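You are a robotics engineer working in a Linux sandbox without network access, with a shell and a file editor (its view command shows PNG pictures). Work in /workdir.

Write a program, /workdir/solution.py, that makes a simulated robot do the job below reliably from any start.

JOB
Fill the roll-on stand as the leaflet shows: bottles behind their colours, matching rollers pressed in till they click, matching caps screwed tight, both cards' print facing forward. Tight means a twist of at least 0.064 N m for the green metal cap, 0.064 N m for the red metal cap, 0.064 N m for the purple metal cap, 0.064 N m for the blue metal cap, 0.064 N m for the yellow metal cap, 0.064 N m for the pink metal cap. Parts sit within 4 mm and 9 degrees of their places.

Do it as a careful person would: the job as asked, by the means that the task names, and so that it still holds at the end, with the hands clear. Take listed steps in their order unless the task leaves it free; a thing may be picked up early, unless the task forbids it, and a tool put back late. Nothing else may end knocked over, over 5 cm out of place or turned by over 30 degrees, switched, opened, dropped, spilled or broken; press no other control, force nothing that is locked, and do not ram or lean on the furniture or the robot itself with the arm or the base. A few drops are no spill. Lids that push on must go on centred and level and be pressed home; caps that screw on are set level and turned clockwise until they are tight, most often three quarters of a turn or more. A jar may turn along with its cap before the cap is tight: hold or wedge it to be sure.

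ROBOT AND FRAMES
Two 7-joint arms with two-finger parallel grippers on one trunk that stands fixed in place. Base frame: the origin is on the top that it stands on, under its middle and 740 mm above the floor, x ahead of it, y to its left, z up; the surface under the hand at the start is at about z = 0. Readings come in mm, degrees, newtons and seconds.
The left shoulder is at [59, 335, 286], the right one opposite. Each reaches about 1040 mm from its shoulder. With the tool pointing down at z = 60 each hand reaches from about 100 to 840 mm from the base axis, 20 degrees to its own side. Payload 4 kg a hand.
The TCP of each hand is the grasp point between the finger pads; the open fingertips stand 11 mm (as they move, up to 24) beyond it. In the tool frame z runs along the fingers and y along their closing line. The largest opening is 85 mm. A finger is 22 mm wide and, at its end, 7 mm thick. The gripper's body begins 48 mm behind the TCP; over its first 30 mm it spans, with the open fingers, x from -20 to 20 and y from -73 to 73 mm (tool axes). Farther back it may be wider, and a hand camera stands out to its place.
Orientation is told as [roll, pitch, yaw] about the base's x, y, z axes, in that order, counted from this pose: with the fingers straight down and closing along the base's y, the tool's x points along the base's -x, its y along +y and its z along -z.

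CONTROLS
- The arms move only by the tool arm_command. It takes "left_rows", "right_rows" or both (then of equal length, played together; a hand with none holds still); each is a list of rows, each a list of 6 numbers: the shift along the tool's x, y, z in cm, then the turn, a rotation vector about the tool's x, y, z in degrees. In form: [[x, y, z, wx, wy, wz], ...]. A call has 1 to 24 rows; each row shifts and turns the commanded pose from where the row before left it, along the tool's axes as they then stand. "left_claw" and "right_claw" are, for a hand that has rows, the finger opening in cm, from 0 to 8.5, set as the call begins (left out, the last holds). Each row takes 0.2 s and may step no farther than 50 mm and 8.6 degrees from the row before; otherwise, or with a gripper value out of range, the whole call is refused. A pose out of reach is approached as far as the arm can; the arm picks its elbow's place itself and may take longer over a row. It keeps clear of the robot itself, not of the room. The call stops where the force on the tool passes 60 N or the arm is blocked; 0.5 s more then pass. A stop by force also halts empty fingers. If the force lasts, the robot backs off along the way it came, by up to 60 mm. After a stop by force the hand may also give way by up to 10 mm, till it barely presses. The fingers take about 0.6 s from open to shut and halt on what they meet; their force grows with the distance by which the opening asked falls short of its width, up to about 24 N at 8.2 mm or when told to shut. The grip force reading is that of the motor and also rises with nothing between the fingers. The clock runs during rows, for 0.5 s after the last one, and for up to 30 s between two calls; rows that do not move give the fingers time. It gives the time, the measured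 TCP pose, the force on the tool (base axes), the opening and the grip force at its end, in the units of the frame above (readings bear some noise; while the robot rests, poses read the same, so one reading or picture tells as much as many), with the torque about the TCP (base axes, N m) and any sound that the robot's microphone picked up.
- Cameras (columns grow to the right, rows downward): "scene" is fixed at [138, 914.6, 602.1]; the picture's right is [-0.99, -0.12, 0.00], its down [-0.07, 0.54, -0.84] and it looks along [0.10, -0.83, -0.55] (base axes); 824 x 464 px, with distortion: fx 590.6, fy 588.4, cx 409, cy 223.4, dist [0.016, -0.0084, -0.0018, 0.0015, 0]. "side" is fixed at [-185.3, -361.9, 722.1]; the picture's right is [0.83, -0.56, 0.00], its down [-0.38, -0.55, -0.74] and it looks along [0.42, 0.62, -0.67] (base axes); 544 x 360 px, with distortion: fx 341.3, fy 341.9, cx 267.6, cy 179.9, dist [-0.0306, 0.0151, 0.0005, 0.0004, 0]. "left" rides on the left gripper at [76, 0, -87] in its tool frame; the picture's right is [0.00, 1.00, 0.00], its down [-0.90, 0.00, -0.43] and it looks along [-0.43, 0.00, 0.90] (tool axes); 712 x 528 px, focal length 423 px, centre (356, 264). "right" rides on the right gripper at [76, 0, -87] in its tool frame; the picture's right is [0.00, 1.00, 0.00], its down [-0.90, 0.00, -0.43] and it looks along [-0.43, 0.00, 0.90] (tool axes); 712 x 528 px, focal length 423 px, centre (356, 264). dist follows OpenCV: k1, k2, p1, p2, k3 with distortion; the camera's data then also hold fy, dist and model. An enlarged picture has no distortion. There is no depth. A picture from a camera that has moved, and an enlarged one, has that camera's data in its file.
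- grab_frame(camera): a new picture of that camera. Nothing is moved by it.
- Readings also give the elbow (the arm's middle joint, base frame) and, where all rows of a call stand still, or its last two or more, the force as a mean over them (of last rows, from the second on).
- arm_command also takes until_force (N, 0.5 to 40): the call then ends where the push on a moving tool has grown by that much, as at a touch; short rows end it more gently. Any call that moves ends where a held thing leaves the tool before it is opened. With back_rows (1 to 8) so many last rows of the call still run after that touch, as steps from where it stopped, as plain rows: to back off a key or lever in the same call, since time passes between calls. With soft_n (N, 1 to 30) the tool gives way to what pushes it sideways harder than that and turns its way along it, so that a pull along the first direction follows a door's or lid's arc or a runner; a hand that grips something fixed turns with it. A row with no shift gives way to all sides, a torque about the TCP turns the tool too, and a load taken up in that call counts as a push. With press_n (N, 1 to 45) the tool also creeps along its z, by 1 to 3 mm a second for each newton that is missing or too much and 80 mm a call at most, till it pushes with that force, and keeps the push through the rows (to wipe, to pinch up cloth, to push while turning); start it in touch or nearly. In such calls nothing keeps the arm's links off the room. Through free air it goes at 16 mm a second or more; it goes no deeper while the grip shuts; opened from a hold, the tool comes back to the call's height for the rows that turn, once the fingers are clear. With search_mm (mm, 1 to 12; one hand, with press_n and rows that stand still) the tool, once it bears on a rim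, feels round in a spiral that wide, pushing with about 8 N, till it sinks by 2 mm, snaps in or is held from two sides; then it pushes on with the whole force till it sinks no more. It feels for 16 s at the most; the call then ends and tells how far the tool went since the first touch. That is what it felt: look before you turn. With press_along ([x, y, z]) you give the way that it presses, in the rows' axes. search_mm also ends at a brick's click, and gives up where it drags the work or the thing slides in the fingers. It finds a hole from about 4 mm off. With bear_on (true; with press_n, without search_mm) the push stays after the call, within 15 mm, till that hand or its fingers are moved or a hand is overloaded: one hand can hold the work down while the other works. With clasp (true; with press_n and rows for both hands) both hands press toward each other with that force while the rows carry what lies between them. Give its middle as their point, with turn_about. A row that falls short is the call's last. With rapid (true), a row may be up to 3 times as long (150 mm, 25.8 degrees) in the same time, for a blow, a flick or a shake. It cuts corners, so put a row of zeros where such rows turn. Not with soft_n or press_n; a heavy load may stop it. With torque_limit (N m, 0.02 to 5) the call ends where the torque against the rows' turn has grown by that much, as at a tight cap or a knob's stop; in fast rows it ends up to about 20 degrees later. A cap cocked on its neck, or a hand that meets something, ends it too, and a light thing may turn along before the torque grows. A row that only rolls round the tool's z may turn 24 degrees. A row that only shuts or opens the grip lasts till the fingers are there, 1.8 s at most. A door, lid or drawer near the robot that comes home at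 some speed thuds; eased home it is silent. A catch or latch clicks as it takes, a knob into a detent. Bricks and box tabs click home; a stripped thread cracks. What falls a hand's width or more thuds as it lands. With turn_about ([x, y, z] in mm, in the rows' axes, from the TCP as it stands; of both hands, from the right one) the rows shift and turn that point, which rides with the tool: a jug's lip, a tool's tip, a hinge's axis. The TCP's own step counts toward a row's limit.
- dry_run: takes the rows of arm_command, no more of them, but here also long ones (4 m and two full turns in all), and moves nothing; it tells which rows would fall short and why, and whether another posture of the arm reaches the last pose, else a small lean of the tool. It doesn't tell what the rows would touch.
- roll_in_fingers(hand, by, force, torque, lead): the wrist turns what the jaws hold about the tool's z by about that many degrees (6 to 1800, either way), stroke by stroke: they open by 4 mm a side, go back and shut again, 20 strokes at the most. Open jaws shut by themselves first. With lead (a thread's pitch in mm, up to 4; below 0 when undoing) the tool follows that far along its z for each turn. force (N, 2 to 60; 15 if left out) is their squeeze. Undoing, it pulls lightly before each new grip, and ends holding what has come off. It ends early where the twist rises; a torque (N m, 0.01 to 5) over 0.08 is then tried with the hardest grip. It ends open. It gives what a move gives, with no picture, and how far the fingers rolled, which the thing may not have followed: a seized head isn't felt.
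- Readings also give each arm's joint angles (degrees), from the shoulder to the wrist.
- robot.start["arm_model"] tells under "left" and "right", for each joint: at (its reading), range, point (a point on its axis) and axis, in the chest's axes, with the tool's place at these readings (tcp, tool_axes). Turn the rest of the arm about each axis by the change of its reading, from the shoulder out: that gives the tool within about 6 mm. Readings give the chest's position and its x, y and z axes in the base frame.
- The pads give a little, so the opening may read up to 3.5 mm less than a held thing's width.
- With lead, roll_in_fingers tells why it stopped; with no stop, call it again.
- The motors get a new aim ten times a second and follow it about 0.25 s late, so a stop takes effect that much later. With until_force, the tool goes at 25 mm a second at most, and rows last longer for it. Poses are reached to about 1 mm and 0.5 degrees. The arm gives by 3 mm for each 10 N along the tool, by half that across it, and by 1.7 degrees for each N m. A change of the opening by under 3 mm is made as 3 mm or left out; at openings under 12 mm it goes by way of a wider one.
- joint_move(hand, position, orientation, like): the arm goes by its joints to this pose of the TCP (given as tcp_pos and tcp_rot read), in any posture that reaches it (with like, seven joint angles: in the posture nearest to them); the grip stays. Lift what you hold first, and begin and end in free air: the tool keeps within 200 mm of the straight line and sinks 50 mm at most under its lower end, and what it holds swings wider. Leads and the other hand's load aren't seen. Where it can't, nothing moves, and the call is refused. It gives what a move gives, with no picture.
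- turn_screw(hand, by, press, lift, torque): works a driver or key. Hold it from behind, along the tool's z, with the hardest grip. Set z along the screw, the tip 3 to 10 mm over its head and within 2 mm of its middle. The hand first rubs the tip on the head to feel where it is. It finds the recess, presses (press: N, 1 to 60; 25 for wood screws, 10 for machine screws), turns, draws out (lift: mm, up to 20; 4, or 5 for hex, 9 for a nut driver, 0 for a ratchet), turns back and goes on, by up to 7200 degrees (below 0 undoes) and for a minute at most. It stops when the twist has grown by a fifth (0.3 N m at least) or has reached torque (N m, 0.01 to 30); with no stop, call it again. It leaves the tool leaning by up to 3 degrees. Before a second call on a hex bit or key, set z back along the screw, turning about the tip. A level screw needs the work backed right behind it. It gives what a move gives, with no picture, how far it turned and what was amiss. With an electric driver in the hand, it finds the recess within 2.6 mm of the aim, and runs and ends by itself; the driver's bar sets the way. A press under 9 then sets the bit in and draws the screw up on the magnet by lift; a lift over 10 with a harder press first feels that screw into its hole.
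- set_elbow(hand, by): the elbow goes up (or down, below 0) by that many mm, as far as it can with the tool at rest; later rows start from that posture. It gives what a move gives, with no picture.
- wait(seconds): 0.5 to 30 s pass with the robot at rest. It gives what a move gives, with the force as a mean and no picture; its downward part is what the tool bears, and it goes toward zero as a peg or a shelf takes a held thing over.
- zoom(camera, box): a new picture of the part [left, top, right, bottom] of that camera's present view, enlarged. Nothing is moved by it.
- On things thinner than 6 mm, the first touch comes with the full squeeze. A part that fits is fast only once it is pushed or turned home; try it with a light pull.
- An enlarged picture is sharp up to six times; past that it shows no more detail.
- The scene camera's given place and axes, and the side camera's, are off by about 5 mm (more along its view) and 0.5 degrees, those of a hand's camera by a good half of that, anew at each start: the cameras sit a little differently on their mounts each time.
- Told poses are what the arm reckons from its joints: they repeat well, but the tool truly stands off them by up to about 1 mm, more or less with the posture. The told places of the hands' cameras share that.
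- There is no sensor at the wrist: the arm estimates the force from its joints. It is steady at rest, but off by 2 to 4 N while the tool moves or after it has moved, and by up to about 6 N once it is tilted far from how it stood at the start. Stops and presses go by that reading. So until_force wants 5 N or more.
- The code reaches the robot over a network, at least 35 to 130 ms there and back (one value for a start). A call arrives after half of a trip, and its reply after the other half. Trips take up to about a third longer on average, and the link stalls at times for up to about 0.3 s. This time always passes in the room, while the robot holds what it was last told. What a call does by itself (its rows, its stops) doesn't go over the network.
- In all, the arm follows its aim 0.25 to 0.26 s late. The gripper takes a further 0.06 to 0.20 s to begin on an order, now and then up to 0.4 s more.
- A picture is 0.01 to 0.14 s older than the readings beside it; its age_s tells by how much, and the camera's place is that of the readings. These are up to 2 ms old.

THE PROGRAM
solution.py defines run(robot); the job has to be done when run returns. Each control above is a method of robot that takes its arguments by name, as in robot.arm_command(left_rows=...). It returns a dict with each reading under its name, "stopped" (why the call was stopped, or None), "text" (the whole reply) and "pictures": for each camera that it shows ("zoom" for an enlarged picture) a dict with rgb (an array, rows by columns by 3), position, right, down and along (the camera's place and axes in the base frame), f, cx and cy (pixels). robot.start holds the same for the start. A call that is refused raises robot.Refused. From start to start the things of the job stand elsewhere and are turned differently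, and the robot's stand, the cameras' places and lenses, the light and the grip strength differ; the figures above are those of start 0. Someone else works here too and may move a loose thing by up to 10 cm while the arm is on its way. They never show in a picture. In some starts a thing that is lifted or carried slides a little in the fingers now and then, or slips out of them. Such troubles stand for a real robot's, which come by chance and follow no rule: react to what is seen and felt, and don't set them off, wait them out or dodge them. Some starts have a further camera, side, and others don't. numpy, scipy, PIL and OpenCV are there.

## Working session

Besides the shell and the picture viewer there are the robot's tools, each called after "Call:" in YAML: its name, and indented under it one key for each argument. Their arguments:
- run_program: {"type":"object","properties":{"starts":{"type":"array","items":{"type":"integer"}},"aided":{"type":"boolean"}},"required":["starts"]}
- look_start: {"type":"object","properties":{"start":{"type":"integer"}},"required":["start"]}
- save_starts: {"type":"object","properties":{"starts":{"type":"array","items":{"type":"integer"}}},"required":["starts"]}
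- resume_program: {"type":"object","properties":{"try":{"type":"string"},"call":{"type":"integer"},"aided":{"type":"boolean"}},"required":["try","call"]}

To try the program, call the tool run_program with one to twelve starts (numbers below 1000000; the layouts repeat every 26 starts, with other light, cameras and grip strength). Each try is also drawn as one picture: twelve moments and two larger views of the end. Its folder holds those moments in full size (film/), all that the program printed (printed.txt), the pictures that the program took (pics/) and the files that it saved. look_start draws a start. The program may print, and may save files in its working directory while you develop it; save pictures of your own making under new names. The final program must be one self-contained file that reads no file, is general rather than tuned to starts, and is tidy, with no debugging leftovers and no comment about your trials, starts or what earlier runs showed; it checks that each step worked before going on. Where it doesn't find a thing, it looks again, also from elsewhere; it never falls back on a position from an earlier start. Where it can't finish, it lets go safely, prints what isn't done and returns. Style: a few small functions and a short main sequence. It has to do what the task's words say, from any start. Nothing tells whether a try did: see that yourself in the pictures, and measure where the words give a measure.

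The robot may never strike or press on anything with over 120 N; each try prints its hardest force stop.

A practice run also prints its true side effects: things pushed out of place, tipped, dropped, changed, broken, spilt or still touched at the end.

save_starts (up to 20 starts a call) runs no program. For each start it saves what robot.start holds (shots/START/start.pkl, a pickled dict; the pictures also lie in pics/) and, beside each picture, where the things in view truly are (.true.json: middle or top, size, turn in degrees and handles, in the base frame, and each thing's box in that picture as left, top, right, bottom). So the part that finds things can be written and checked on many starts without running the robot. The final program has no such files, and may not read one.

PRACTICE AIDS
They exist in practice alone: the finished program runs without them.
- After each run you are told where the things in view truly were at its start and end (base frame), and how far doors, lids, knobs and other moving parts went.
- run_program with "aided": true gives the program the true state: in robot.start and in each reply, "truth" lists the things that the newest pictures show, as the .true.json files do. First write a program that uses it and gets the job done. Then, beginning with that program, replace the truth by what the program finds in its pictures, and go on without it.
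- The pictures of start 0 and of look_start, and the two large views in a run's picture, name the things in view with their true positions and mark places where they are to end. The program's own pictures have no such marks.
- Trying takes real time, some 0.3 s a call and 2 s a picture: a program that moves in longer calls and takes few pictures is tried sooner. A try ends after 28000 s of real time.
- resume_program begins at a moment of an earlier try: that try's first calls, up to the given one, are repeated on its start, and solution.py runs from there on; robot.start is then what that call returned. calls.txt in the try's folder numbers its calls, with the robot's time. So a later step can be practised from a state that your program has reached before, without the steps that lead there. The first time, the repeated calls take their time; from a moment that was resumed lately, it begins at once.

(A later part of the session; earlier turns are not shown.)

```bash
cd /workdir; cat src/d_*.py src/e_*.py
```

```text
# ---------------------------------------------------------------- one arm

TO_TCP = shift(z=-24)
MOUNT = shift(76.3, 0, -110.5) @ turn(y=-25.5) @ turn(z=90)
UPPER_ARM, FOREARM, HAND = 421.0, 314.5, 333.5
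STILL = [0.0] * 6
NO_BALLS = np.zeros((0, 4))


def hand_boxes(opening):
    """The gripper as boxes (low corner, high corner) in the hand's frame, mirrored in y."""
    y = opening / 2
    return np.array([[(-11, y, -38), (11, y + 6.5, 0)], [(-7, y, -44), (7, y + 13, -6.5)],
                     [(-20, 0, -72), (20, y + 28, -44)], [(-20, 0, -110), (20, 75, -65)],
                     [(-53, 0, -146), (101, 18, -110)], [(35, 0, -194), (81, 42, -162)]], float)


def reach(rise, margin):
    """The radii between which the wrist can stand at a height over the shoulder, the upper arm leaning out."""
    nearest, farthest, upright = np.sqrt(np.maximum([254 ** 2 - rise ** 2, 723 ** 2 - rise ** 2, FOREARM ** 2 - (rise - 418) ** 2], 0))
    return max(nearest, upright + margin, 160), farthest


def links(shoulder, elbow, hand, play=20):
    """Balls along the upper arm, the forearm and the wrist, with play for the elbow to swing aside."""
    wrist, palm = apply(hand, [(0, 0, -HAND), (0, 0, -140)])
    lines = [((*shoulder, 50), (*elbow, 50 + play), 10), ((*elbow, 50 + play), (*wrist, 48), 8), ((*wrist, 42), (*palm, 42), 7)]
    return np.vstack([np.linspace(*line) for line in lines])[4:]


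class Arm:
    """Moves one arm and its camera, and keeps track of the pose that it was last sent to."""

    def __init__(self, robot, side):
        self.robot, self.side, self.sign = robot, side, 1 if side == "left" else -1
        self.shoulder = np.array([60.0, 330.0 * self.sign, 286.0])
        self.read(robot.start)
        self.aim, self.claw, self.load, self.width = self.pose, self.opening, NO_BALLS, 0.0
        self.model = {key: np.array(value) for key, value in robot.start["arm_model"][side].items()}
        picture = robot.start["pictures"][side]
        self.camera = Camera(side, picture)
        self.slip = picture["position"] - (self.pose @ MOUNT)[:3, 3]

    def read(self, reply):
        roll, pitch, yaw = reply[f"{self.side}_tcp_rot"]
        self.pose = place(*reply[f"{self.side}_tcp_pos"], yaw, pitch) @ turn(x=roll) @ DOWN @ inv(TO_TCP)
        self.opening = reply[f"{self.side}_opening"]
        self.joints = reply[f"{self.side}_joint angles"]
        self.elbow = np.array(reply[f"{self.side}_elbow"], float)
        self.text = reply["text"]

    def elbow_for(self, hand):
        """The elbow's highest place for a pose of the hand, or None if that is out of reach."""
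        line = apply(hand, (0, 0, -HAND)) - self.shoulder
        span, (nearest, farthest) = norm(line), reach(line[2], 10)
        if not nearest - 2 < norm(line[:2]) < farthest + 2:
            return None
        along, line = (UPPER_ARM ** 2 - FOREARM ** 2 + span ** 2) / (2 * span), line / span
        across = UP - line * line[2]
        elbow = along * line + np.sqrt(UPPER_ARM ** 2 - along ** 2) * across / norm(across)
        forearm, side = (span * line - elbow) / FOREARM, heading(bearing(line) + 90)
        ahead, aside, inward = np.array([forearm, side, np.cross(side, forearm)]) @ hand[:3, 2]
        return self.shoulder + elbow if ahead > -0.36 and inward > max(0.25 - aside ** 2, -0.25) else None

    def twist(self, hand):
        """The last joint's angle at a pose: the tool's spin, and what a sideways lean adds to that."""
        hinge = np.cross(apply(hand, (0, 0, -HAND)) - self.elbow_for(hand), hand[:3, 2]) @ hand[:3, :3]
        spin = self.posture(hand)[5]
        return spin + wrap(bearing(hinge) + 90 - spin)

    def skeleton(self, joints):
        """A point on each joint's axis and the TCP, and the axes."""
        pose, points, axes = shift(z=self.shoulder[2]), [], []
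        for point, axis, angle in zip(self.model["point"], self.model["axis"], joints - self.model["at"]):
            points.append(apply(pose, point))
            axes.append(pose[:3, :3] @ axis)
            pose = pose @ shift(*point) @ turn(*axis * angle) @ shift(*-point)
        return np.array(points + [apply(pose, self.model["tcp"])]), np.array(axes)

    def elbows_along(self, path):
        """Where the elbow goes on a path, given that the joints share each step with the least motion."""
        joints = np.array(self.joints, float)
        for a, b in pairwise(pose @ TO_TCP for pose in [self.aim] + path):
            for _ in range(2):
                points, axes = self.skeleton(joints)
                jacobian = np.c_[np.cross(axes, points[7] - points[:7]) * np.pi / 180, axes].T
                joints += np.linalg.pinv(jacobian) @ np.r_[(b - a)[:3, 3], rotation_vector(b @ inv(a))] / 2
            yield points[3]

    def body(self, hand=None):
        """Balls over the moving parts of the arm, as it stands or with the hand at a pose."""
        hand, elbow, play = (self.pose, self.elbow, 0) if hand is None else (hand, self.elbow_for(hand), 20)
        gripper = balls(apply(hand, [(0, 0, -25), (0, 0, -88), (80, 0, -125), (58, 0, -178)]), [40, 80, 32, 50])
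        return gripper if elbow is None else np.vstack([links(self.shoulder, elbow, hand, play), gripper])

    def posture(self, hand=None):
        """The wrist's bearing and radius, the tips' height, the tool's lean (2) and its spin."""
        pose = self.aim if hand is None else hand
        wrist, axis = apply(pose, (0, 0, -HAND)) - self.shoulder, np.cross(-UP, pose[:3, 2])
        lean = axis / max(norm(axis), 1e-9) * np.degrees(np.arctan2(norm(axis), -pose[2, 2]))
        spin = wrap(bearing((turn(*-lean) @ pose)[:3, 0]) - bearing(wrist))
        if hand is None:
            spin += 360 * round((-self.sign * self.joints[6] - spin) / 360)
        return np.array([bearing(wrist), norm(wrist[:2]), pose[2, 3], lean[0], lean[1], spin])

    def hand_at(self, around, radius, height, lean_x, lean_y, spin):
        """The pose for a posture, with the radius brought within reach."""
        hand = turn(lean_x, lean_y) @ turn(z=around + spin + 180) @ DOWN
        radius = np.clip(radius, *reach(height - HAND * hand[2, 2] - self.shoulder[2], 45))
        hand[:3, 3] = self.shoulder + radius * heading(around) + HAND * hand[:3, 2]
        hand[2, 3] = height
        return hand

    def effort(self, a, b):
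        """About how many rows lie between two postures."""
        d = b - a
        way = norm([np.radians(d[0]) * (a[1] + b[1]) / 2, d[1], d[2]]) + 5 * norm(d[3:5])
        return max(way / 42, norm([d[3], d[4], d[0] + d[5]]) / 8.2)

    def glide(self, a, b):
        """Poses from one posture to another, the wrist going straight where its column lets it."""
        poses, arc = [], min(abs(b[0] - a[0]) / 180, 0.95)
        for t in np.linspace(0, 1, int(self.effort(a, b)) + 2)[1:]:
            now = a + (b - a) * t
            now[1] = np.sinc(arc) / ((1 - t) * np.sinc(arc * (1 - t)) / a[1] + t * np.sinc(arc * t) / b[1])
            poses.append(self.hand_at(*now))
        return poses

    def rows(self, path, longest=48.0, widest=8.5):
        rows, last = [], self.aim @ TO_TCP
        for pose in path:
            step, last = inv(last) @ pose @ TO_TCP, pose @ TO_TCP
            move, spin = step[:3, 3], rotation_vector(step)
            only_rolls = norm(move) + norm(spin[:2]) < 1e-4
            count = int(max(norm(move) / longest, norm(spin) / (max(widest, 21) if only_rolls else widest))) + 1
            for _ in range(count):
                rows.append(np.round([*(move / count / 10), *(spin / count)], 5).tolist())
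                move = move @ turn(*spin / count)[:3, :3]
        return rows

    def call(self, control, **arguments):
        """Makes a call that moves the arm; False if it is refused or stopped."""
        try:
            reply = control(**arguments)
        except self.robot.Refused:
            return False
        self.read(reply)
        return not reply["stopped"] and "out of reach" not in self.text

    def can_follow(self, path):
        corners = path[::-1][::len(path) // 24 + 1][::-1]
        try:
            return "fall short" not in self.robot.dry_run(**{f"{self.side}_rows": self.rows(corners, 4000, 180)})["text"]
        except self.robot.Refused:
            return False

    def play(self, path, claw=None, rest=0, **options):
        """Goes through the poses; False if the arm was stopped on the way."""
        rows = self.rows(path) + [STILL] * rest
        if claw is not None:
            self.claw, options[f"{self.side}_claw"] = claw, claw / 10
        done = all(self.call(self.robot.arm_command, **{f"{self.side}_rows": rows[i:i + 24]}, **options)
                   for i in range(0, len(rows), 24))
        self.aim = path[-1] if done else self.pose
        return done

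    def grip(self, claw):
        self.play([self.aim], claw, rest=1)

    def holds(self):
        return abs(self.opening - self.width) < min(self.width - 0.9, 3)

    def roll(self, by, torque):
        """Turns a cap clockwise along its thread; gives whether the twist rose to the torque."""
        self.call(self.robot.roll_in_fingers, hand=self.side, by=by, force=24, torque=torque, lead=PITCH)
        self.aim, self.claw = self.pose, self.opening
        note('rolled', self.text.split("fingers rolled:")[-1].split()[0], "rose to the torque" in self.text)
        return "rose to the torque" in self.text

    def move(self, path, claw=None, **options):
        """Goes through free air, and learns from where the hand ends how far its aim is off."""
        arrived = self.play(path, claw, rest=1, **options)
        error = inv(self.aim) @ self.pose
        self.aim = self.aim @ shift(*0.6 * error[:3, 3]) @ turn(*0.6 * rotation_vector(error))
        return arrived

    def settle(self, hand):
        for _ in range(3):
            if norm((self.pose - hand)[:2, 3]) < 0.6 and abs((self.pose - hand)[2, 3]) < 1.0:
                break
            self.move([hand])

    def straighten(self):
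        """Lifts the hand and brings the arm into the plain posture, elbow up, that all paths count on."""
        self.move([above(self.pose, max(345 - self.pose[2, 3], 0))])
        around, radius, height, _, _, spin = self.posture()
        spin = np.clip(spin, -150, 150)
        tcp = self.hand_at(around, radius, height, 0, 0, spin) @ TO_TCP
        self.call(self.robot.joint_move, hand=self.side, position=tcp[:3, 3].tolist(), orientation=[0, 0, bearing(-tcp[:3, 0])],
                  like=[-self.sign * around, 20, 0, 85, 0, 80, -self.sign * spin])
        self.aim = self.pose
        self.raise_elbow(25)

    def raise_elbow(self, beyond=70):
        best = self.elbow_for(self.pose)
        if best is not None and norm(best - self.elbow) > beyond:
            self.call(self.robot.set_elbow, hand=self.side, by=300)

    def zoom(self, low, high):
        picture = self.robot.zoom(camera=self.side, box=np.rint([*low, *high]).astype(int).tolist())["pictures"]["zoom"]
        self.slip = 0.85 * self.slip + 0.15 * (picture["position"] - (self.pose @ MOUNT)[:3, 3])
        return picture

    def picture(self, points, margin):
        """A view from the hand's camera, enlarged around the points."""
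        local = apply(inv(self.pose @ MOUNT), np.reshape(points, (-1, 3)))
        size, pixels = self.camera.size, local[:, :2] / local[:, 2:] * self.camera.f
        span = np.ptp(pixels, axis=0) + 2 * margin * self.camera.f / local[:, 2].mean()
        half = size / 2 * np.clip((span / size).max(), 1 / 6, 1)
        middle = np.clip((pixels.min(0) + pixels.max(0) + size) / 2, half, size - half)
        return View(self.camera, self.zoom(middle - half, middle + half), self.slip)

    def panorama(self):
        """All that the hand's camera sees, put together from four enlarged quarters."""
        half = self.camera.size // 2
        quarters = [[self.zoom(half * (i, j), half * (i + 1, j + 1)) for i in (0, 1)] for j in (0, 1)]
        whole = np.vstack([np.hstack([quarter["rgb"] for quarter in row]) for row in quarters])
        return View(self.camera, dict(quarters[0][0], rgb=whole), self.slip)


# ---------------------------------------------------------------- both arms among the obstacles

ROBOT = np.vstack([balls(grid((60,), (-330, 330), range(10, 330, 20)), 50),
                   balls([(0, 0, 10), (0, 0, 30), (0, 0, 55), (-80, 0, 98)], [50, 48, 42, 36]),
                   balls(grid(range(-100, 61, 16), (-14, 14), (86,)), 21),
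                   balls(np.linspace((0, 0, 100), (-160, 0, 750), 30), 26)])


def gap(some, others):
    distances = norm(some[:, None, :3] - others[:, :3], axis=2) - some[:, 3:] - others[:, 3]
    return distances.min(initial=999.0)


class Cell:
    """Plans and makes the moves of both arms among what is known to be in the way."""

    def __init__(self, robot, things):
        self.arms, self.things = [Arm(robot, "right"), Arm(robot, "left")], things
        self.ready, self.floor, self.fixed = self.arms, 0.0, ROBOT

    def solids(self, *left_out):
        return np.vstack([self.fixed] + [t.solid() for t in self.things if t.pose is not None and t not in left_out])

    def clearance(self, arm, hand, opening, solids, load=NO_BALLS):
        """How far the arm stays from the solids at a pose; load is balls in the hand's frame."""
        elbow, boxes = arm.elbow_for(hand), hand_boxes(opening)
        middles, halves = boxes.mean(1), (boxes[:, 1] - boxes[:, 0]) / 2
        lowest = hand[2, 3] + middles @ np.r_[hand[2, 0], -abs(hand[2, 1]), hand[2, 2]] - halves @ abs(hand[2, :3])
        if elbow is None or (lowest < self.floor + np.array([0, 0, 5, 5, 5, 5])).any():
            return -999.0
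        local = apply(inv(hand), solids[:, :3])
        near = norm(local + (0, 0, 90), axis=1) - solids[:, 3] < 290
        local, radii = local[near], solids[near, 3]
        mirrored = np.c_[local[:, 0], abs(local[:, 1]), local[:, 2]]
        outside = norm(np.maximum(abs(mirrored[:, None] - middles) - halves, 0), axis=2).min(1) - radii
        arm_balls = links(arm.shoulder, elbow, hand)
        tall = solids[solids[:, 2] + solids[:, 3] > arm_balls[:, 2].min() - 70]
        return min(outside.min(initial=999.0), gap(arm_balls, tall), gap(load, balls(local, radii)))

    def ways(self, arm, start, goal):
        """Ways from a posture to a pose, the low and plain ones first."""
        here, end = arm.hand_at(*start), arm.posture(goal)
        lowest = 0 if norm((goal - here)[:2, 3]) < 40 else 120
        for back, lean, height, radius in product((0, 90), (1, 0), (lowest, 155, 200, 260, 330, 400), (999, 520, 300)):
            out, into = np.r_[arm.posture(here @ shift(z=-back))[:5], start[5]], arm.posture(goal @ shift(z=-back))
            vias = [np.r_[p[0], min(p[1], radius), max(p[2], height), p[3:5] * lean, p[5]] for p in (out, into)]
            stops = pairwise([start, out, *vias, into, end])
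            yield [pose for a, b in stops if norm(b - a) > 1 for pose in arm.glide(a, b)][:-1] + [goal]

    def route(self, arm, goal, opening, solids, load=NO_BALLS, start=None):
        """The lowest clear way to a pose, as a list of poses, or None."""
        start, known = arm.posture(start), {}

        def room(pose):
            if (key := pose.round(2).tobytes()) not in known:
                known[key] = self.clearance(arm, pose, opening, solids, load)
            return known[key]

        first, last = room(arm.hand_at(*start)), room(goal)
        for path in self.ways(arm, start, goal) if last > 1.5 else ():
            if all(room(pose) >= min(14, last, max(first, min(first + 6 * (i - 2), 2))) - 1 for i, pose in enumerate(path)):
                return path
        return None

    def other(self, arm):
        return self.arms[1 - self.arms.index(arm)]

    def make_way(self, arm, path):
        """Takes the other arm away from where this one is to go."""
        other, swept = self.other(arm), np.vstack([arm.body(pose) for pose in path[::-2]])
        room, now = gap(other.body(), swept), other.posture()
        if room > 30 or self.floor > 300:
            return
        options = []
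        for around, (radius, height) in product(range(-30, 151, 20), ((290, 200), (370, 340), (470, 340))):
            posture = np.array([around * other.sign, radius, max(height, self.floor + 25), 0, 0, np.clip(now[5], -120, 120)])
            hand = other.hand_at(*posture)
            gained = gap(other.body(hand), swept)
            options.append((min(gained, 100) - other.effort(now, posture) - radius / 20, gained, hand))
        for _, gained, hand in sorted(options, key=lambda option: -option[0]):
            if gained > min(room - 30, 30) and self.travel(other, hand, beside=arm.body()):
                return

    def follow(self, arm, path, claw=None):
        """Goes along a path, and lifts the elbow again before the tool's turning draws it far aside."""
        solids = np.vstack([self.solids(), self.other(arm).body()])
        while path:
            count = 0
            for pose, elbow in zip(path, arm.elbows_along(path)):
                planned = arm.elbow_for(pose)
                aside = 0 if planned is None else norm(elbow - planned)
                if aside > 170 or (aside > 25 and gap(links(arm.shoulder, elbow, pose, 0)[:14], solids) < 30):
                    break
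                count += 1
            if not arm.move(path[:max(count, 1)], claw):
                return False
            path = path[max(count, 1):]
            arm.raise_elbow(15 if path else 70)
        return True

    def travel(self, arm, goal, claw=None, then=(), beside=None):
        """Goes to a pose, if the arm can get there and go on through the poses in then.

        The other arm makes way, unless the room that it needs is given in beside.
        """
        solids = np.vstack([self.solids(), NO_BALLS if beside is None else beside])
        path = self.route(arm, goal, max(arm.claw, arm.opening) if claw is None else claw, solids, arm.load)
        if path is None:
            return False
        if beside is None:
            self.make_way(arm, path + list(then))
        return arm.can_follow(path + list(then)) and self.follow(arm, path, claw)

    def withdraw(self):
        """Takes both hands up and away from the work."""
        for arm in self.arms:
            around, radius, height, _, _, spin = arm.posture()
            self.travel(arm, arm.hand_at(around, min(radius, 380), max(height, 300), 0, 0, np.clip(spin, -120, 120)))

    def in_sight(self, eye, target, solids):
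        solids = solids[(solids[:, 3] < 200) & (norm(solids[:, :3] - target, axis=1) > 22)]
        line = eye - target
        along = np.clip((solids[:, :3] - target) @ line / (line @ line), 0, 1)
        return (norm(solids[:, :3] - target - along[:, None] * line, axis=1) - solids[:, 3]).min() > 7

    def viewpoints(self, arm, points, distance, slant, side):
        """Poses from which the arm's camera takes in the points, each with its cost."""
        target, now = points.mean(0), arm.posture()
        for around, askew, tilt, steeper in product(range(0, 360, 30), (0, -50, 50), (0, -22, 22), (0, -10, 14)):
            hand = place(0, 0, 0, around + 180 + askew, tilt) @ DOWN
            eye = target + distance * place(0, 0, 0, around, slant + steeper)[:3, 2]
            hand[:3, 3] = eye - hand[:3, :3] @ MOUNT[:3, 3]
            local = apply(inv(hand @ MOUNT), points)
            u, v = (local[:, :2] / local[:, 2:]).T
            if abs(u).max() < 0.76 and -0.56 < v.min() and v.max() < 0.13 and arm.elbow_for(hand) is not None:
                posture = arm.posture(hand)
                cost = arm.effort(now, posture) + abs(askew) / 12 + abs(tilt) / 4 + abs(steeper) / 3
                if abs(posture[5]) < 145:
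                    yield cost + (0 if side is None else abs(wrap(around - side)) / 3), arm, hand

    def face(self, points, distance, arms=None, slant=28, side=None, through=()):
        """Brings a camera to where it sees the points from about that far; gives its arm, or None."""
        points, solids = np.reshape(points, (-1, 3)), self.solids()
        for farther in (1, 1.4, 2):
            options = [o for arm in arms or self.ready for o in self.viewpoints(arm, points, distance * farther, slant, side)]
            tries = 0
            for _, arm, hand in sorted(options, key=cost_of):
                if (tries < 6 and self.in_sight((hand @ MOUNT)[:3, 3], points.mean(0), self.solids(*through))
                        and self.clearance(arm, hand, max(arm.claw, arm.opening), solids, arm.load) > 14):
                    tries += 1
                    if self.travel(arm, hand):
                        return arm
        return None
```

```bash
cd /workdir; cat src/g_*.py
```

```text
# ---------------------------------------------------------------- picking and placing

HOVER = 45.0
# How much wider than a part the jaws open, and how far askew they may take one that lies: they turn it as they shut.
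LEEWAYS = [(14, 0), (8, 0), (14, 6), (14, -6), (14, 12), (14, -12)]
# Where a part is tried round its seat: along the pads, where the jaws don't centre it, and across them.
HOPS = [(0, 0), (1.2, 0), (-1.2, 0), (0, 0.9), (0, -0.9), (2.6, 0), (-2.6, 0), (0, 0), (1.2, 1.2), (-1.2, -1.2),
        (1.2, -1.2), (-1.2, 1.2), (4, 0), (-4, 0), (5.4, 0), (-5.4, 0)]


class Handler(Scene):
    """Takes things up and sets them down."""

    def cost_at(self, arm, hand, opening, solids):
        """How awkward it is to come straight down to a pose and work there; infinite if it can't be."""
        if arm.elbow_for(hand) is None:
            return np.inf
        _, radius, _, *lean, spin = arm.posture(hand)
        spin = max(abs(spin), abs(arm.twist(hand)))
        room = self.clearance(arm, hand, opening, solids) if spin < 163 else 0
        room = room > 1.5 and min(room, *(self.clearance(arm, above(hand, h), opening, solids) for h in (20, HOVER)))
        return 60 / room + max(spin - 120, 0) / 2 + max(radius - 620, 0) / 5 + norm(lean) / 6 if room > 1.5 else np.inf

    def stances(self, arm, thing, grip, poses, spare):
        """The ways to hold the thing by a grip at one of the poses: cost, hand pose and that pose."""
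        on_top = len(poses) == 1 and poses[0][2, 3] > 70 and thing in self.parts
        solids = self.solids(*self.stack(thing)) if on_top else self.solids(thing)
        grips = np.array([turn(z=360 * i / thing.kind.turns) @ grip for i in range(thing.kind.turns)])
        found = [(self.cost_at(arm, hand, thing.kind.opening(grip) + spare, solids), hand, pose)
                 for pose in poses for hand in pose @ grips if abs(hand[2, 1]) < 0.2 and hand[2, 2] < -0.5]
        return [(cost + self.remoteness(thing, pose[:3, 3]) / 25, hand, pose) for cost, hand, pose in found if cost < np.inf]

    def plans(self, thing, picks, goals):
        """Ways to take the thing by one of the picks and bring it to one of the goals, the best first."""
        plans = []
        for arm, grip, stances in picks:
            now, puts = arm.posture(), self.stances(arm, thing, grip, goals, 9)
            stances, puts = ([(cost, hand, arm.posture(hand)) for cost, hand, _ in found] for found in (stances, puts))
            ways = [(a + b + (arm.effort(now, first) + arm.effort(first, second)) / 3, arm, pick, put)
                    for (a, pick, first), (b, put, second) in product(stances, puts)]
            plans += sorted(ways, key=cost_of)[:40:13]
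        return sorted(plans, key=cost_of)

    def remoteness(self, thing, spot):
        return norm(spot - thing.last_seen) + norm(spot - self.stand.last_seen)

    def free_places(self, thing, tried=()):
        """Poses for the thing on the open table, near the stand and away from the spots tried."""
        spots, solids = apply(self.leaflet.pose, grid(range(-420, 481, 40), range(-480, -40, 40), (10,))), self.solids(thing)
        spots = [s for s in spots if gap(balls([s], 0), solids) > 42 and gap(balls([s], 0), ROBOT) > 110
                 and all(norm((s - t)[:2]) > 50 for t in tried)]
        spots.sort(key=lambda spot: self.remoteness(thing, spot))
        return [place(x, y, height, yaw, pitch) for height, pitch in thing.kind.rests for x, y, _ in spots[:72:2 if pitch else 4]
                for yaw in range(0, 360 if pitch else 360 // thing.kind.turns, 45)]

    def handy_places(self, thing, poses):
        """Those of the poses from which the thing is easily brought to its seat, some for each arm."""
        places = []
        for arm, (_, some) in product(self.ready, [(up, list(some)) for up, some in groupby(poses, lambda pose: pose[2, 2] > 0.5)]):
            options = []
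            for grip in thing.kind.grips:
                puts = self.stances(arm, thing, grip, [self.seat(thing)], 9)
                picks = self.stances(arm, thing, grip, some, 14) if puts else []
                options += [(cost + min(map(cost_of, puts)), pose) for cost, _, pose in picks]
            places += list({id(pose): pose for _, pose in sorted(options, key=cost_of)}.values())[:2 + len(some) // 20]
        return places

    def goals(self, thing, tried):
        """Where to bring the thing: to its seat, else to a handy place, else to any free one."""
        yield [self.seat(thing)]
        free = self.free_places(thing, tried)
        yield self.handy_places(thing, free)
        yield free[::3]

    def seat(self, thing):
        return self.stand.pose @ thing.seat

    def approach(self, thing, tried):
        """Brings a hand over the thing such that it can go on to a goal; gives the arm, its grip, the skew and the goals."""
        for spare, skew in LEEWAYS if abs(thing.pose[2, 2]) < 0.5 else LEEWAYS[:2]:
            pose = swung(thing.pose, skew)
            picks = [(arm, grip, stances) for arm, grip in product(self.ready, thing.kind.grips)
                     if (stances := self.stances(arm, thing, grip, [pose], spare))]
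            for goals in self.goals(thing, tried) if picks else ():
                for cost, arm, pick, put in self.plans(thing, picks, goals)[:20]:
                    grip, hover = inv(pose) @ pick, above(pick, HOVER)
                    width = thing.kind.opening(grip)
                    onward = self.route(arm, above(put, HOVER), width, self.solids(thing), thing.solid(inv(grip)), hover)
                    if onward and self.travel(arm, hover, width + spare, [pick, hover] + onward + [put]):
                        note('plan', thing.name, arm.side, round(cost), width, spare, skew, len(goals), arm.posture(pick), arm.posture(put))
                        return arm, grip, skew, goals
                    note('no way', thing.name, arm.side, round(cost), bool(onward), arm.posture(pick), arm.posture(put))
        return None

    def take(self, thing, arm, grip, skew, sure):
        """Grips the thing from where the hand hovers and lifts it; gives its pose in the hand, or None.

        Unless its place is sure, the thing has to show there once more.
        """
        planned, wide, arm.width = thing.pose, arm.claw, thing.kind.opening(grip)
        if not (self.check(arm, thing.base or thing) or sure) or norm(rotation_vector(inv(planned) @ thing.pose)) > 25:
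            return None
        pick = swung(thing.pose, skew) @ grip
        if self.cost_at(arm, pick, wide - 3, self.solids(thing)) == np.inf:
            return None
        if arm.move([above(pick, HOVER), above(pick, 12)], until_force=10) and arm.move([pick], until_force=10):
            arm.settle(pick)
            error = inv(arm.pose) @ pick
            arm.grip(0)
            note('took', thing.name, error[:3, 3], rotation_vector(error), arm.opening)
            if arm.holds():
                held = shift(error[0, 3], 0, error[2, 3]) @ turn(y=rotation_vector(error)[1]) @ inv(grip)
                thing.put(None)
                arm.load = thing.solid(held)
                arm.move([above(pick, HOVER)])
                return held
            arm.grip(wide)
        arm.move([above(pick, HOVER)])
        return None

    def in_hand(self, arm, thing, held):
        """The pose in the hand of a part that hangs upright, taken anew if it has slid down in the fingers."""
        meant = arm.pose @ held
        pose, (share,) = refit(thing, meant, [arm.picture(apply(meant, thing.kind.pieces), 14)], (0.3, 0.3, 3, 1))
        slid = meant[2, 3] - pose[2, 3]
        note('in hand', thing.name, (pose - meant)[:3, 3], round(share, 2), true_in_hand(arm, thing, held))
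        return held @ shift(z=-slid) if share > 0.4 and slid > 1.5 else held

    def bring(self, arm, thing, held, goals):
        """Carries the thing high over one of the goals; gives that and the turn that it has there."""
        now = arm.posture()
        options = [(cost + arm.effort(now, arm.posture(hand)) / 3, hand, goal)
                   for cost, hand, goal in self.stances(arm, thing, inv(held), goals, 7)]
        for (_, hand, goal), high in product(sorted(options, key=cost_of)[:8], (True, False)):
            height = 100 if high and thing.kind.depth > 20 else thing.kind.depth + 18
            if arm.holds() and self.travel(arm, above(hand, height), then=[hand]):
                return goal, inv(goal) @ hand @ held
        return None, None

    def lower(self, arm, hand, depth):
        """Feels its way down the last stretch to a pose; gives how far above it the hand is held up."""
        arm.move([above(hand, depth + 4)], until_force=10)
        arm.settle(above(hand, depth + 4))
        free = arm.pose[2, 3] - arm.aim[2, 3]
        for height in np.r_[depth - 0.5:depth - 5:-2, depth - 7.5:0:-3.5, -0.5:-9:-2]:
            if height < arm.aim[2, 3] - hand[2, 3] - 0.9:
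                if not arm.play([above(hand, height)]) or arm.pose[2, 3] - arm.aim[2, 3] - free > 1.7:
                    break
        note('lowered to', round(arm.pose[2, 3] - hand[2, 3], 1), 'aim', round(arm.aim[2, 3] - hand[2, 3], 1))
        return arm.pose[2, 3] - hand[2, 3]

    def let_go(self, arm):
        arm.load = NO_BALLS
        arm.play([above(arm.aim, arm.pose[2, 3] - arm.aim[2, 3])], arm.width + 9, rest=2)
        arm.move([above(arm.aim, HOVER)])

    def line_up(self, arm, thing, held):
        """Brings the thing just over its seat, wherever the stand now is; gives the hand's pose for the seat."""
        for _ in range(3):
            goal, turned = self.bring(arm, thing, held, [self.seat(thing)])
            if goal is None:
                break
            if self.check_stand(arm):
                arm.move([above(self.seat(thing) @ turned @ inv(held), thing.kind.depth + 14)], until_force=10)
                held = self.in_hand(arm, thing, held) if thing in self.parts else held
                self.check_stand(arm)
                return self.seat(thing) @ turned @ inv(held) if arm.holds() else None
            if not self.look_for(self.stand):
                break
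        return None

    def insert(self, arm, thing, hand):
        """Sets the thing into its seat, feeling round for the opening if need be."""
        along, depth = np.cross(hand[:3, 1], UP), thing.kind.depth
        home = 10 if depth > 20 else 3
        for x, y in HOPS:
            height = self.lower(arm, shift(*x * along + y * hand[:3, 1]) @ hand, depth)
            if not arm.holds():
                return False
            if height < home:
                thing.put(self.seat(thing), self.stand)
                self.let_go(arm)
                return True
            home = max(home, height - depth + 1.5)
            arm.move([above(arm.aim, max(height, depth) + 4 + hand[2, 3] - arm.aim[2, 3])])
        return False

    def set_down(self, arm, thing, held, wished):
        """Puts what the hand holds at one of the poses wished or at a free one, or takes note that it is lost."""
        thing.last_seen, depth = arm.pose[:3, 3], thing.kind.depth if thing in self.cards else 3
        for goals in (wished, self.free_places(thing)):
            goal, turned = self.bring(arm, thing, held, [above(pose, 3) for pose in goals])
            if goal is not None:
                self.lower(arm, above(goal, -3) @ turned @ inv(held), depth)
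                thing.put(above(goal, -3), self.holder if thing in self.cards else None)
                break
        if thing.pose is None and arm.holds():
            arm.move([above(arm.pose, -arm.pose[2, 3])], until_force=6)
        note('set down', thing.name, thing.pose is not None or 'LOST', arm.opening, arm.pose[:3, 3])
        self.let_go(arm)

    def deliver(self, thing):
        """Brings a thing to its seat, by way of a better place on the table if need be."""
        tried, missed_at = [], np.inf
        for _ in range(8):
            hopeless = self.stand.pose is None or (thing in self.cards and thing.base is None)
            if hopeless or not self.inspect(thing.base or thing) or not (plan := self.approach(thing, tried[1:])):
                return False
            (arm, grip, skew, goals), home = plan, thing.pose
            held = self.take(thing, arm, grip, skew, sure=norm(home[:3, 3] - missed_at) < 3)
            missed_at = home[:3, 3] if held is None else np.inf
            if held is None:
                continue
            if not np.allclose(goals[0], self.seat(thing)):
                tried.append(home[:3, 3])
                self.set_down(arm, thing, held, goals)
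            elif (hand := self.line_up(arm, thing, held)) is None or not self.insert(arm, thing, hand):
                self.set_down(arm, thing, held, [home])
            elif thing in self.cards or self.in_seat(arm, thing):
                return True
            else:
                thing.put(None)
        return False
```

```bash
cd /workdir; cat src/h_*.py src/i_*.py; cat dev/hooks.py; cat build.sh
```

```text
# ---------------------------------------------------------------- pressing and screwing

THREAD, TWIST = 720.0, 0.075  # how far a cap turns to its seat, and the twist (N m) that counts as tight
ROUND_CAP = 28.0  # the opening at which the fingers pass round a cap


class Job(Handler):
    """The steps of the job."""

    def over(self, part, height, yaw, tilt):
        return shift(*self.seat(part)[:2, 3], height) @ place(0, 0, 0, yaw, tilt) @ DOWN

    def swings(self, part, height, opening, tilts, spans):
        """Ways to work over a seated part: an arm, its tilt and a clear run of falling yaws."""
        solids, found = self.solids(*self.stack(part)), []
        for arm, tilt in product(self.ready, tilts):
            yaws = bearing(arm.shoulder - self.seat(part)[:3, 3]) + np.arange(135, -136, -15)
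            costs = [self.cost_at(arm, self.over(part, height, yaw, tilt), opening, solids) for yaw in yaws]
            ways = []
            for count in spans:
                for i in range(len(yaws) - count + 1):
                    way = arm.effort(arm.posture(), arm.posture(self.over(part, height, yaws[i + count // 2], tilt)))
                    ways.append((max(costs[i:i + count]) + way / 3 - 3 * count + abs(tilt), arm, tilt, yaws[i:i + count]))
            found += sorted(ways, key=cost_of)[:15:5]
        return [way[1:] for way in sorted(found, key=cost_of) if way[0] < np.inf]

    def stand_under(self, arm):
        """Whether the stand is where the hand has come to; if not, it is looked for."""
        found = self.check_stand(arm)
        if not found:
            self.look_for(self.stand)
        return found

    def press(self, roller):
        """Presses a roller home with the shut fingertips."""
        for arm, tilt, (yaw,) in self.swings(roller, 88, 0, (0, 15, -15, -28), (1,))[:10]:
            if self.travel(arm, self.over(roller, 115, yaw, tilt), 0, [self.over(roller, 80, yaw, tilt)]):
                if not self.stand_under(arm):
                    return False
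                hand = self.over(roller, 96, yaw, tilt)
                arm.move([hand])
                arm.play([hand], rest=9, press_n=21, press_along=(-UP @ hand[:3, :3]).round(3).tolist())
                clicked, height = "snap" in arm.text, arm.pose[2, 3]
                note('pressed', roller.name, clicked, round(height, 1), tilt)
                arm.play([above(hand, 30)])
                arm.aim = arm.pose
                if clicked or abs(height - 88) < 1:
                    roller.put(above(roller.pose, -2), self.stand)
                    return True
        return False

    def arc(self, cap, first, last, tilt, step, push=0.0):
        """The hand's poses round a cap from one yaw to another, at the height to which the cap has come."""
        height = 83 - PITCH * min(cap.turned, THREAD) / 360 - push
        return [self.over(cap, height, yaw, tilt) for yaw in np.linspace(first, last, 2 + int(abs(last - first) / step))]

    def wind_back(self, arm, cap, yaw, tilt):
        """Turns the open fingers round a cap to where a stroke begins."""
        now = yaw + wrap(bearing(-arm.aim[:3, 0]) - yaw + 90) - 90
        if not arm.move(self.arc(cap, now, yaw, tilt, 20)):
            return False
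        arm.raise_elbow(60)
        self.check_stand(arm)
        arm.settle(self.arc(cap, yaw, yaw, tilt, 20)[0])
        return True

    def strokes(self, arm, cap, yaws, tilt, angle, push):
        """Turns a cap clockwise by an angle, stroke by stroke, pushing it down by so many mm."""
        count = int(np.ceil(angle / (yaws[0] - yaws[-1])))
        for _ in range(count):
            if not self.wind_back(arm, cap, yaws[0], tilt):
                return False
            arm.grip(0)
            last = yaws[0] - angle / count
            if not arm.holds() or not arm.play(self.arc(cap, yaws[0], last, tilt, 20 if push < 2 else 5, push)):
                return False
            cap.turned += angle / count
            note('stroke', round(cap.turned), push, (arm.pose - arm.aim)[:3, 3], true_turn(arm, cap) if cap.turned > 650 else '')
            arm.play(self.arc(cap, last, last, tilt, 20)[:1], ROUND_CAP, rest=1)
        return True

    def tighten(self, arm, cap, yaws, tilt):
        """Runs a cap down its thread, feels the twist rise at its seat, and turns on till the fingers slip.

        For that last turn a push holds the stand still. A tilted wrist can't feel the twist, and turns on farther instead.
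        """
        arm.width = CAP.width
        return (self.strokes(arm, cap, yaws, tilt, THREAD - 30 - cap.turned, 0.7)
                and (tilt or any(self.wind_back(arm, cap, yaws[0], 0) and arm.roll(55, TWIST) for _ in range(8)))
                and self.strokes(arm, cap, yaws, tilt, 100 if tilt else 16, 7))

    def screw(self, cap):
        """Screws a cap tight."""
        for arm, tilt, yaws in self.swings(cap, 80, ROUND_CAP + 2, (0, -18, -27), (10, 7, 5))[:8]:
            stroke = [self.over(cap, 80, yaw, tilt) for yaw in yaws]
            if self.travel(arm, above(stroke[0], 35), ROUND_CAP, stroke):
                note('screw', cap.name, arm.side, len(yaws), tilt)
                if not self.stand_under(arm):
                    return False
                arm.move([self.over(cap, 115, yaws[0], tilt)])
                tight = self.tighten(arm, cap, yaws, tilt)
                self.let_go(arm)
                cap.put(above(self.seat(cap), -PITCH * min(cap.turned, THREAD) / 360), self.stand)
                return tight and self.in_seat(arm, cap)
            note('no swing', arm.side, yaws[0])
        return False

    def fill(self):
        """Goes through the steps in the leaflet's order; gives what isn't done."""
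        undone, held_up = [], set()
        for step, things, done in ((self.deliver, self.bottles, "set in"), (self.deliver, self.rollers, "set on"),
                                   (self.press, self.rollers, "pressed in"), (self.deliver, self.caps, "set on"),
                                   (self.screw, self.caps, "screwed tight"), (self.deliver, self.cards, "set in")):
            blocked = [thing for thing in things if thing in self.parts and thing.colours in held_up]
            left = [thing for thing in things if thing not in blocked]
            for _ in range(3):
                left = [thing for thing in left if self.stand.pose is None or not logged(self, step, thing)]
            held_up |= {thing.colours for thing in left}
            undone += [f"the {thing.name} isn't {done}" for thing in blocked + left]
        return undone


def run(robot):
    job = Job(robot)
    undone = job.fill() if job.survey() else ["the whole job, as the stand or the leaflet wasn't found"]
    job.withdraw()
    for what in undone:
        print("Not done:", what)


import time as _t, pickle as _pk
np.set_printoptions(precision=1, suppress=True, linewidth=200)
LIMIT=globals().get('LIMIT',3300)
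class _Spy:
    def __init__(s, robot): s.r=robot; s.start=robot.start; s.t=0; s.n=0; s.t0=_t.time(); s.log=open('log.txt','w'); s.truth={}; s.last=None; s.Refused=robot.Refused
    def __getattr__(s, name):
        def call(**k):
            if s.n>4500 or _t.time()-s.t0>LIMIT: print('WATCHDOG'); raise SystemExit
            t=_t.time(); r=getattr(s.r,name)(**k); s.t=r.get('time',s.t)
            s.last=r if 'left_moment' in r else getattr(s,'last',None); s.n+=1; side=k.get('hand') or ('left' if 'left_rows' in k else 'right')
            extra=[l[:260] for l in r['text'].split('\n') if not l.startswith(('left_','right_','chest','time','left joints','right joints','hardest','stops so','right hand out of reach, app','left hand out of reach, app'))]
            if name in('zoom','grab_frame'): line=f"{k}"
            elif name=='dry_run': line=side[0]+' '+r['text'][:200]
            else: line=f"{side[0]} n{len(k.get(side+'_rows',[]))} p{np.array(r[side+'_tcp_pos'])} r{np.array(r[side+'_tcp_rot']).round()} F{r[side+'_contact_force'][2]} w{r[side+'_opening']} J{np.array(r[side+'_joint angles']).round()} { {a:b for a,b in k.items() if 'rows' not in a} or ''} {extra or ''}"
            s.log.write(f"[{s.t:.1f}] {name[:5]} {line}\n"); s.log.flush()
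            for x in r.get('truth') or []: s.truth[x['name']]=x
            return r
        return call
_run=run
def run(robot):
    global SPY
    if 'arm_model' in robot.start and robot.start.get('time',0)<1: _pk.dump(robot.start,open('start.pkl','wb'))
    SPY=_Spy(robot); t=_t.time(); c=_t.process_time()
    try:
        _run(SPY); job=globals().get('JOB')
        if job and job.stand.pose is not None: job.face(job.stand.points(), 400, slant=35, side=bearing(-job.stand.pose[:3, 1]), through=job.things).picture(job.stand.points(), 90)
    except Exception:
        import traceback; print(traceback.format_exc()[-700:])
    finally: print('real',round(_t.time()-t),'cpu',round(_t.process_time()-c))
def note(*a):
    SPY.log.write('   # '+' '.join(map(str,a))+'\n'); SPY.log.flush()

def save(job,f=None):
    st=dict(poses={t.name:t.pose for t in job.things},off={a.side:a.camera.offset for a in job.arms},slip={a.side:a.slip for a in job.arms},
        things={t.name:(t.base and t.base.name,t.local,t.last_seen) for t in job.things},gains={a.side:a.camera.gains for a in job.arms},
        aim={a.side:(a.aim,a.claw) for a in job.arms},ready=[a.side for a in job.ready])
    _pk.dump(st,open(f or f'state{SPY.n}.pkl','wb')); note('call',SPY.n)
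def _true(thing):
    n=thing.name.replace('bottle','roll-on bottle').replace('roller','roller insert').replace('cap','metal cap')
    return SPY.truth.get(n)
def true_in_hand(arm,thing,held):
    t=_true(thing)
    return t and ('true',apply(inv(arm.pose),t['centre'])-held[:3,3],t['tilt'])
def true_turn(arm,cap):
    if not SPY.truth or cap.colours[0] not in('green','red'): return ''
    arm.picture(apply(arm.pose,[(0,0,0)]),60); c=_true(cap); b=SPY.truth[cap.colours[0]+' roll-on bottle']
    return c and (c['centre'][2],wrap(c['yaw']-b['yaw']),b['yaw'],SPY.truth['roll-on stand']['yaw'])
def logged(job,step,t):
    globals()['JOB']=job
    if not globals().get('SAVED'): save(job,'found.pkl'); globals()['SAVED']=1
    note('=====',step.__name__,t.name); save(job); ok=step(t)
    if not ok: note('FAILED',step.__name__,t.name); print('failed',step.__name__,t.name,round(SPY.t))
    return ok

def moment(arm): return SPY.last and ('M',[round(float(x),3) for x in SPY.last[arm.side+'_moment']],'F',SPY.last[arm.side+'_contact_force'])
#!/bin/bash
cd /workdir; cat src/[a-y]_*.py "$@" dev/hooks.py > solution.py; python3 -m py_compile solution.py
```

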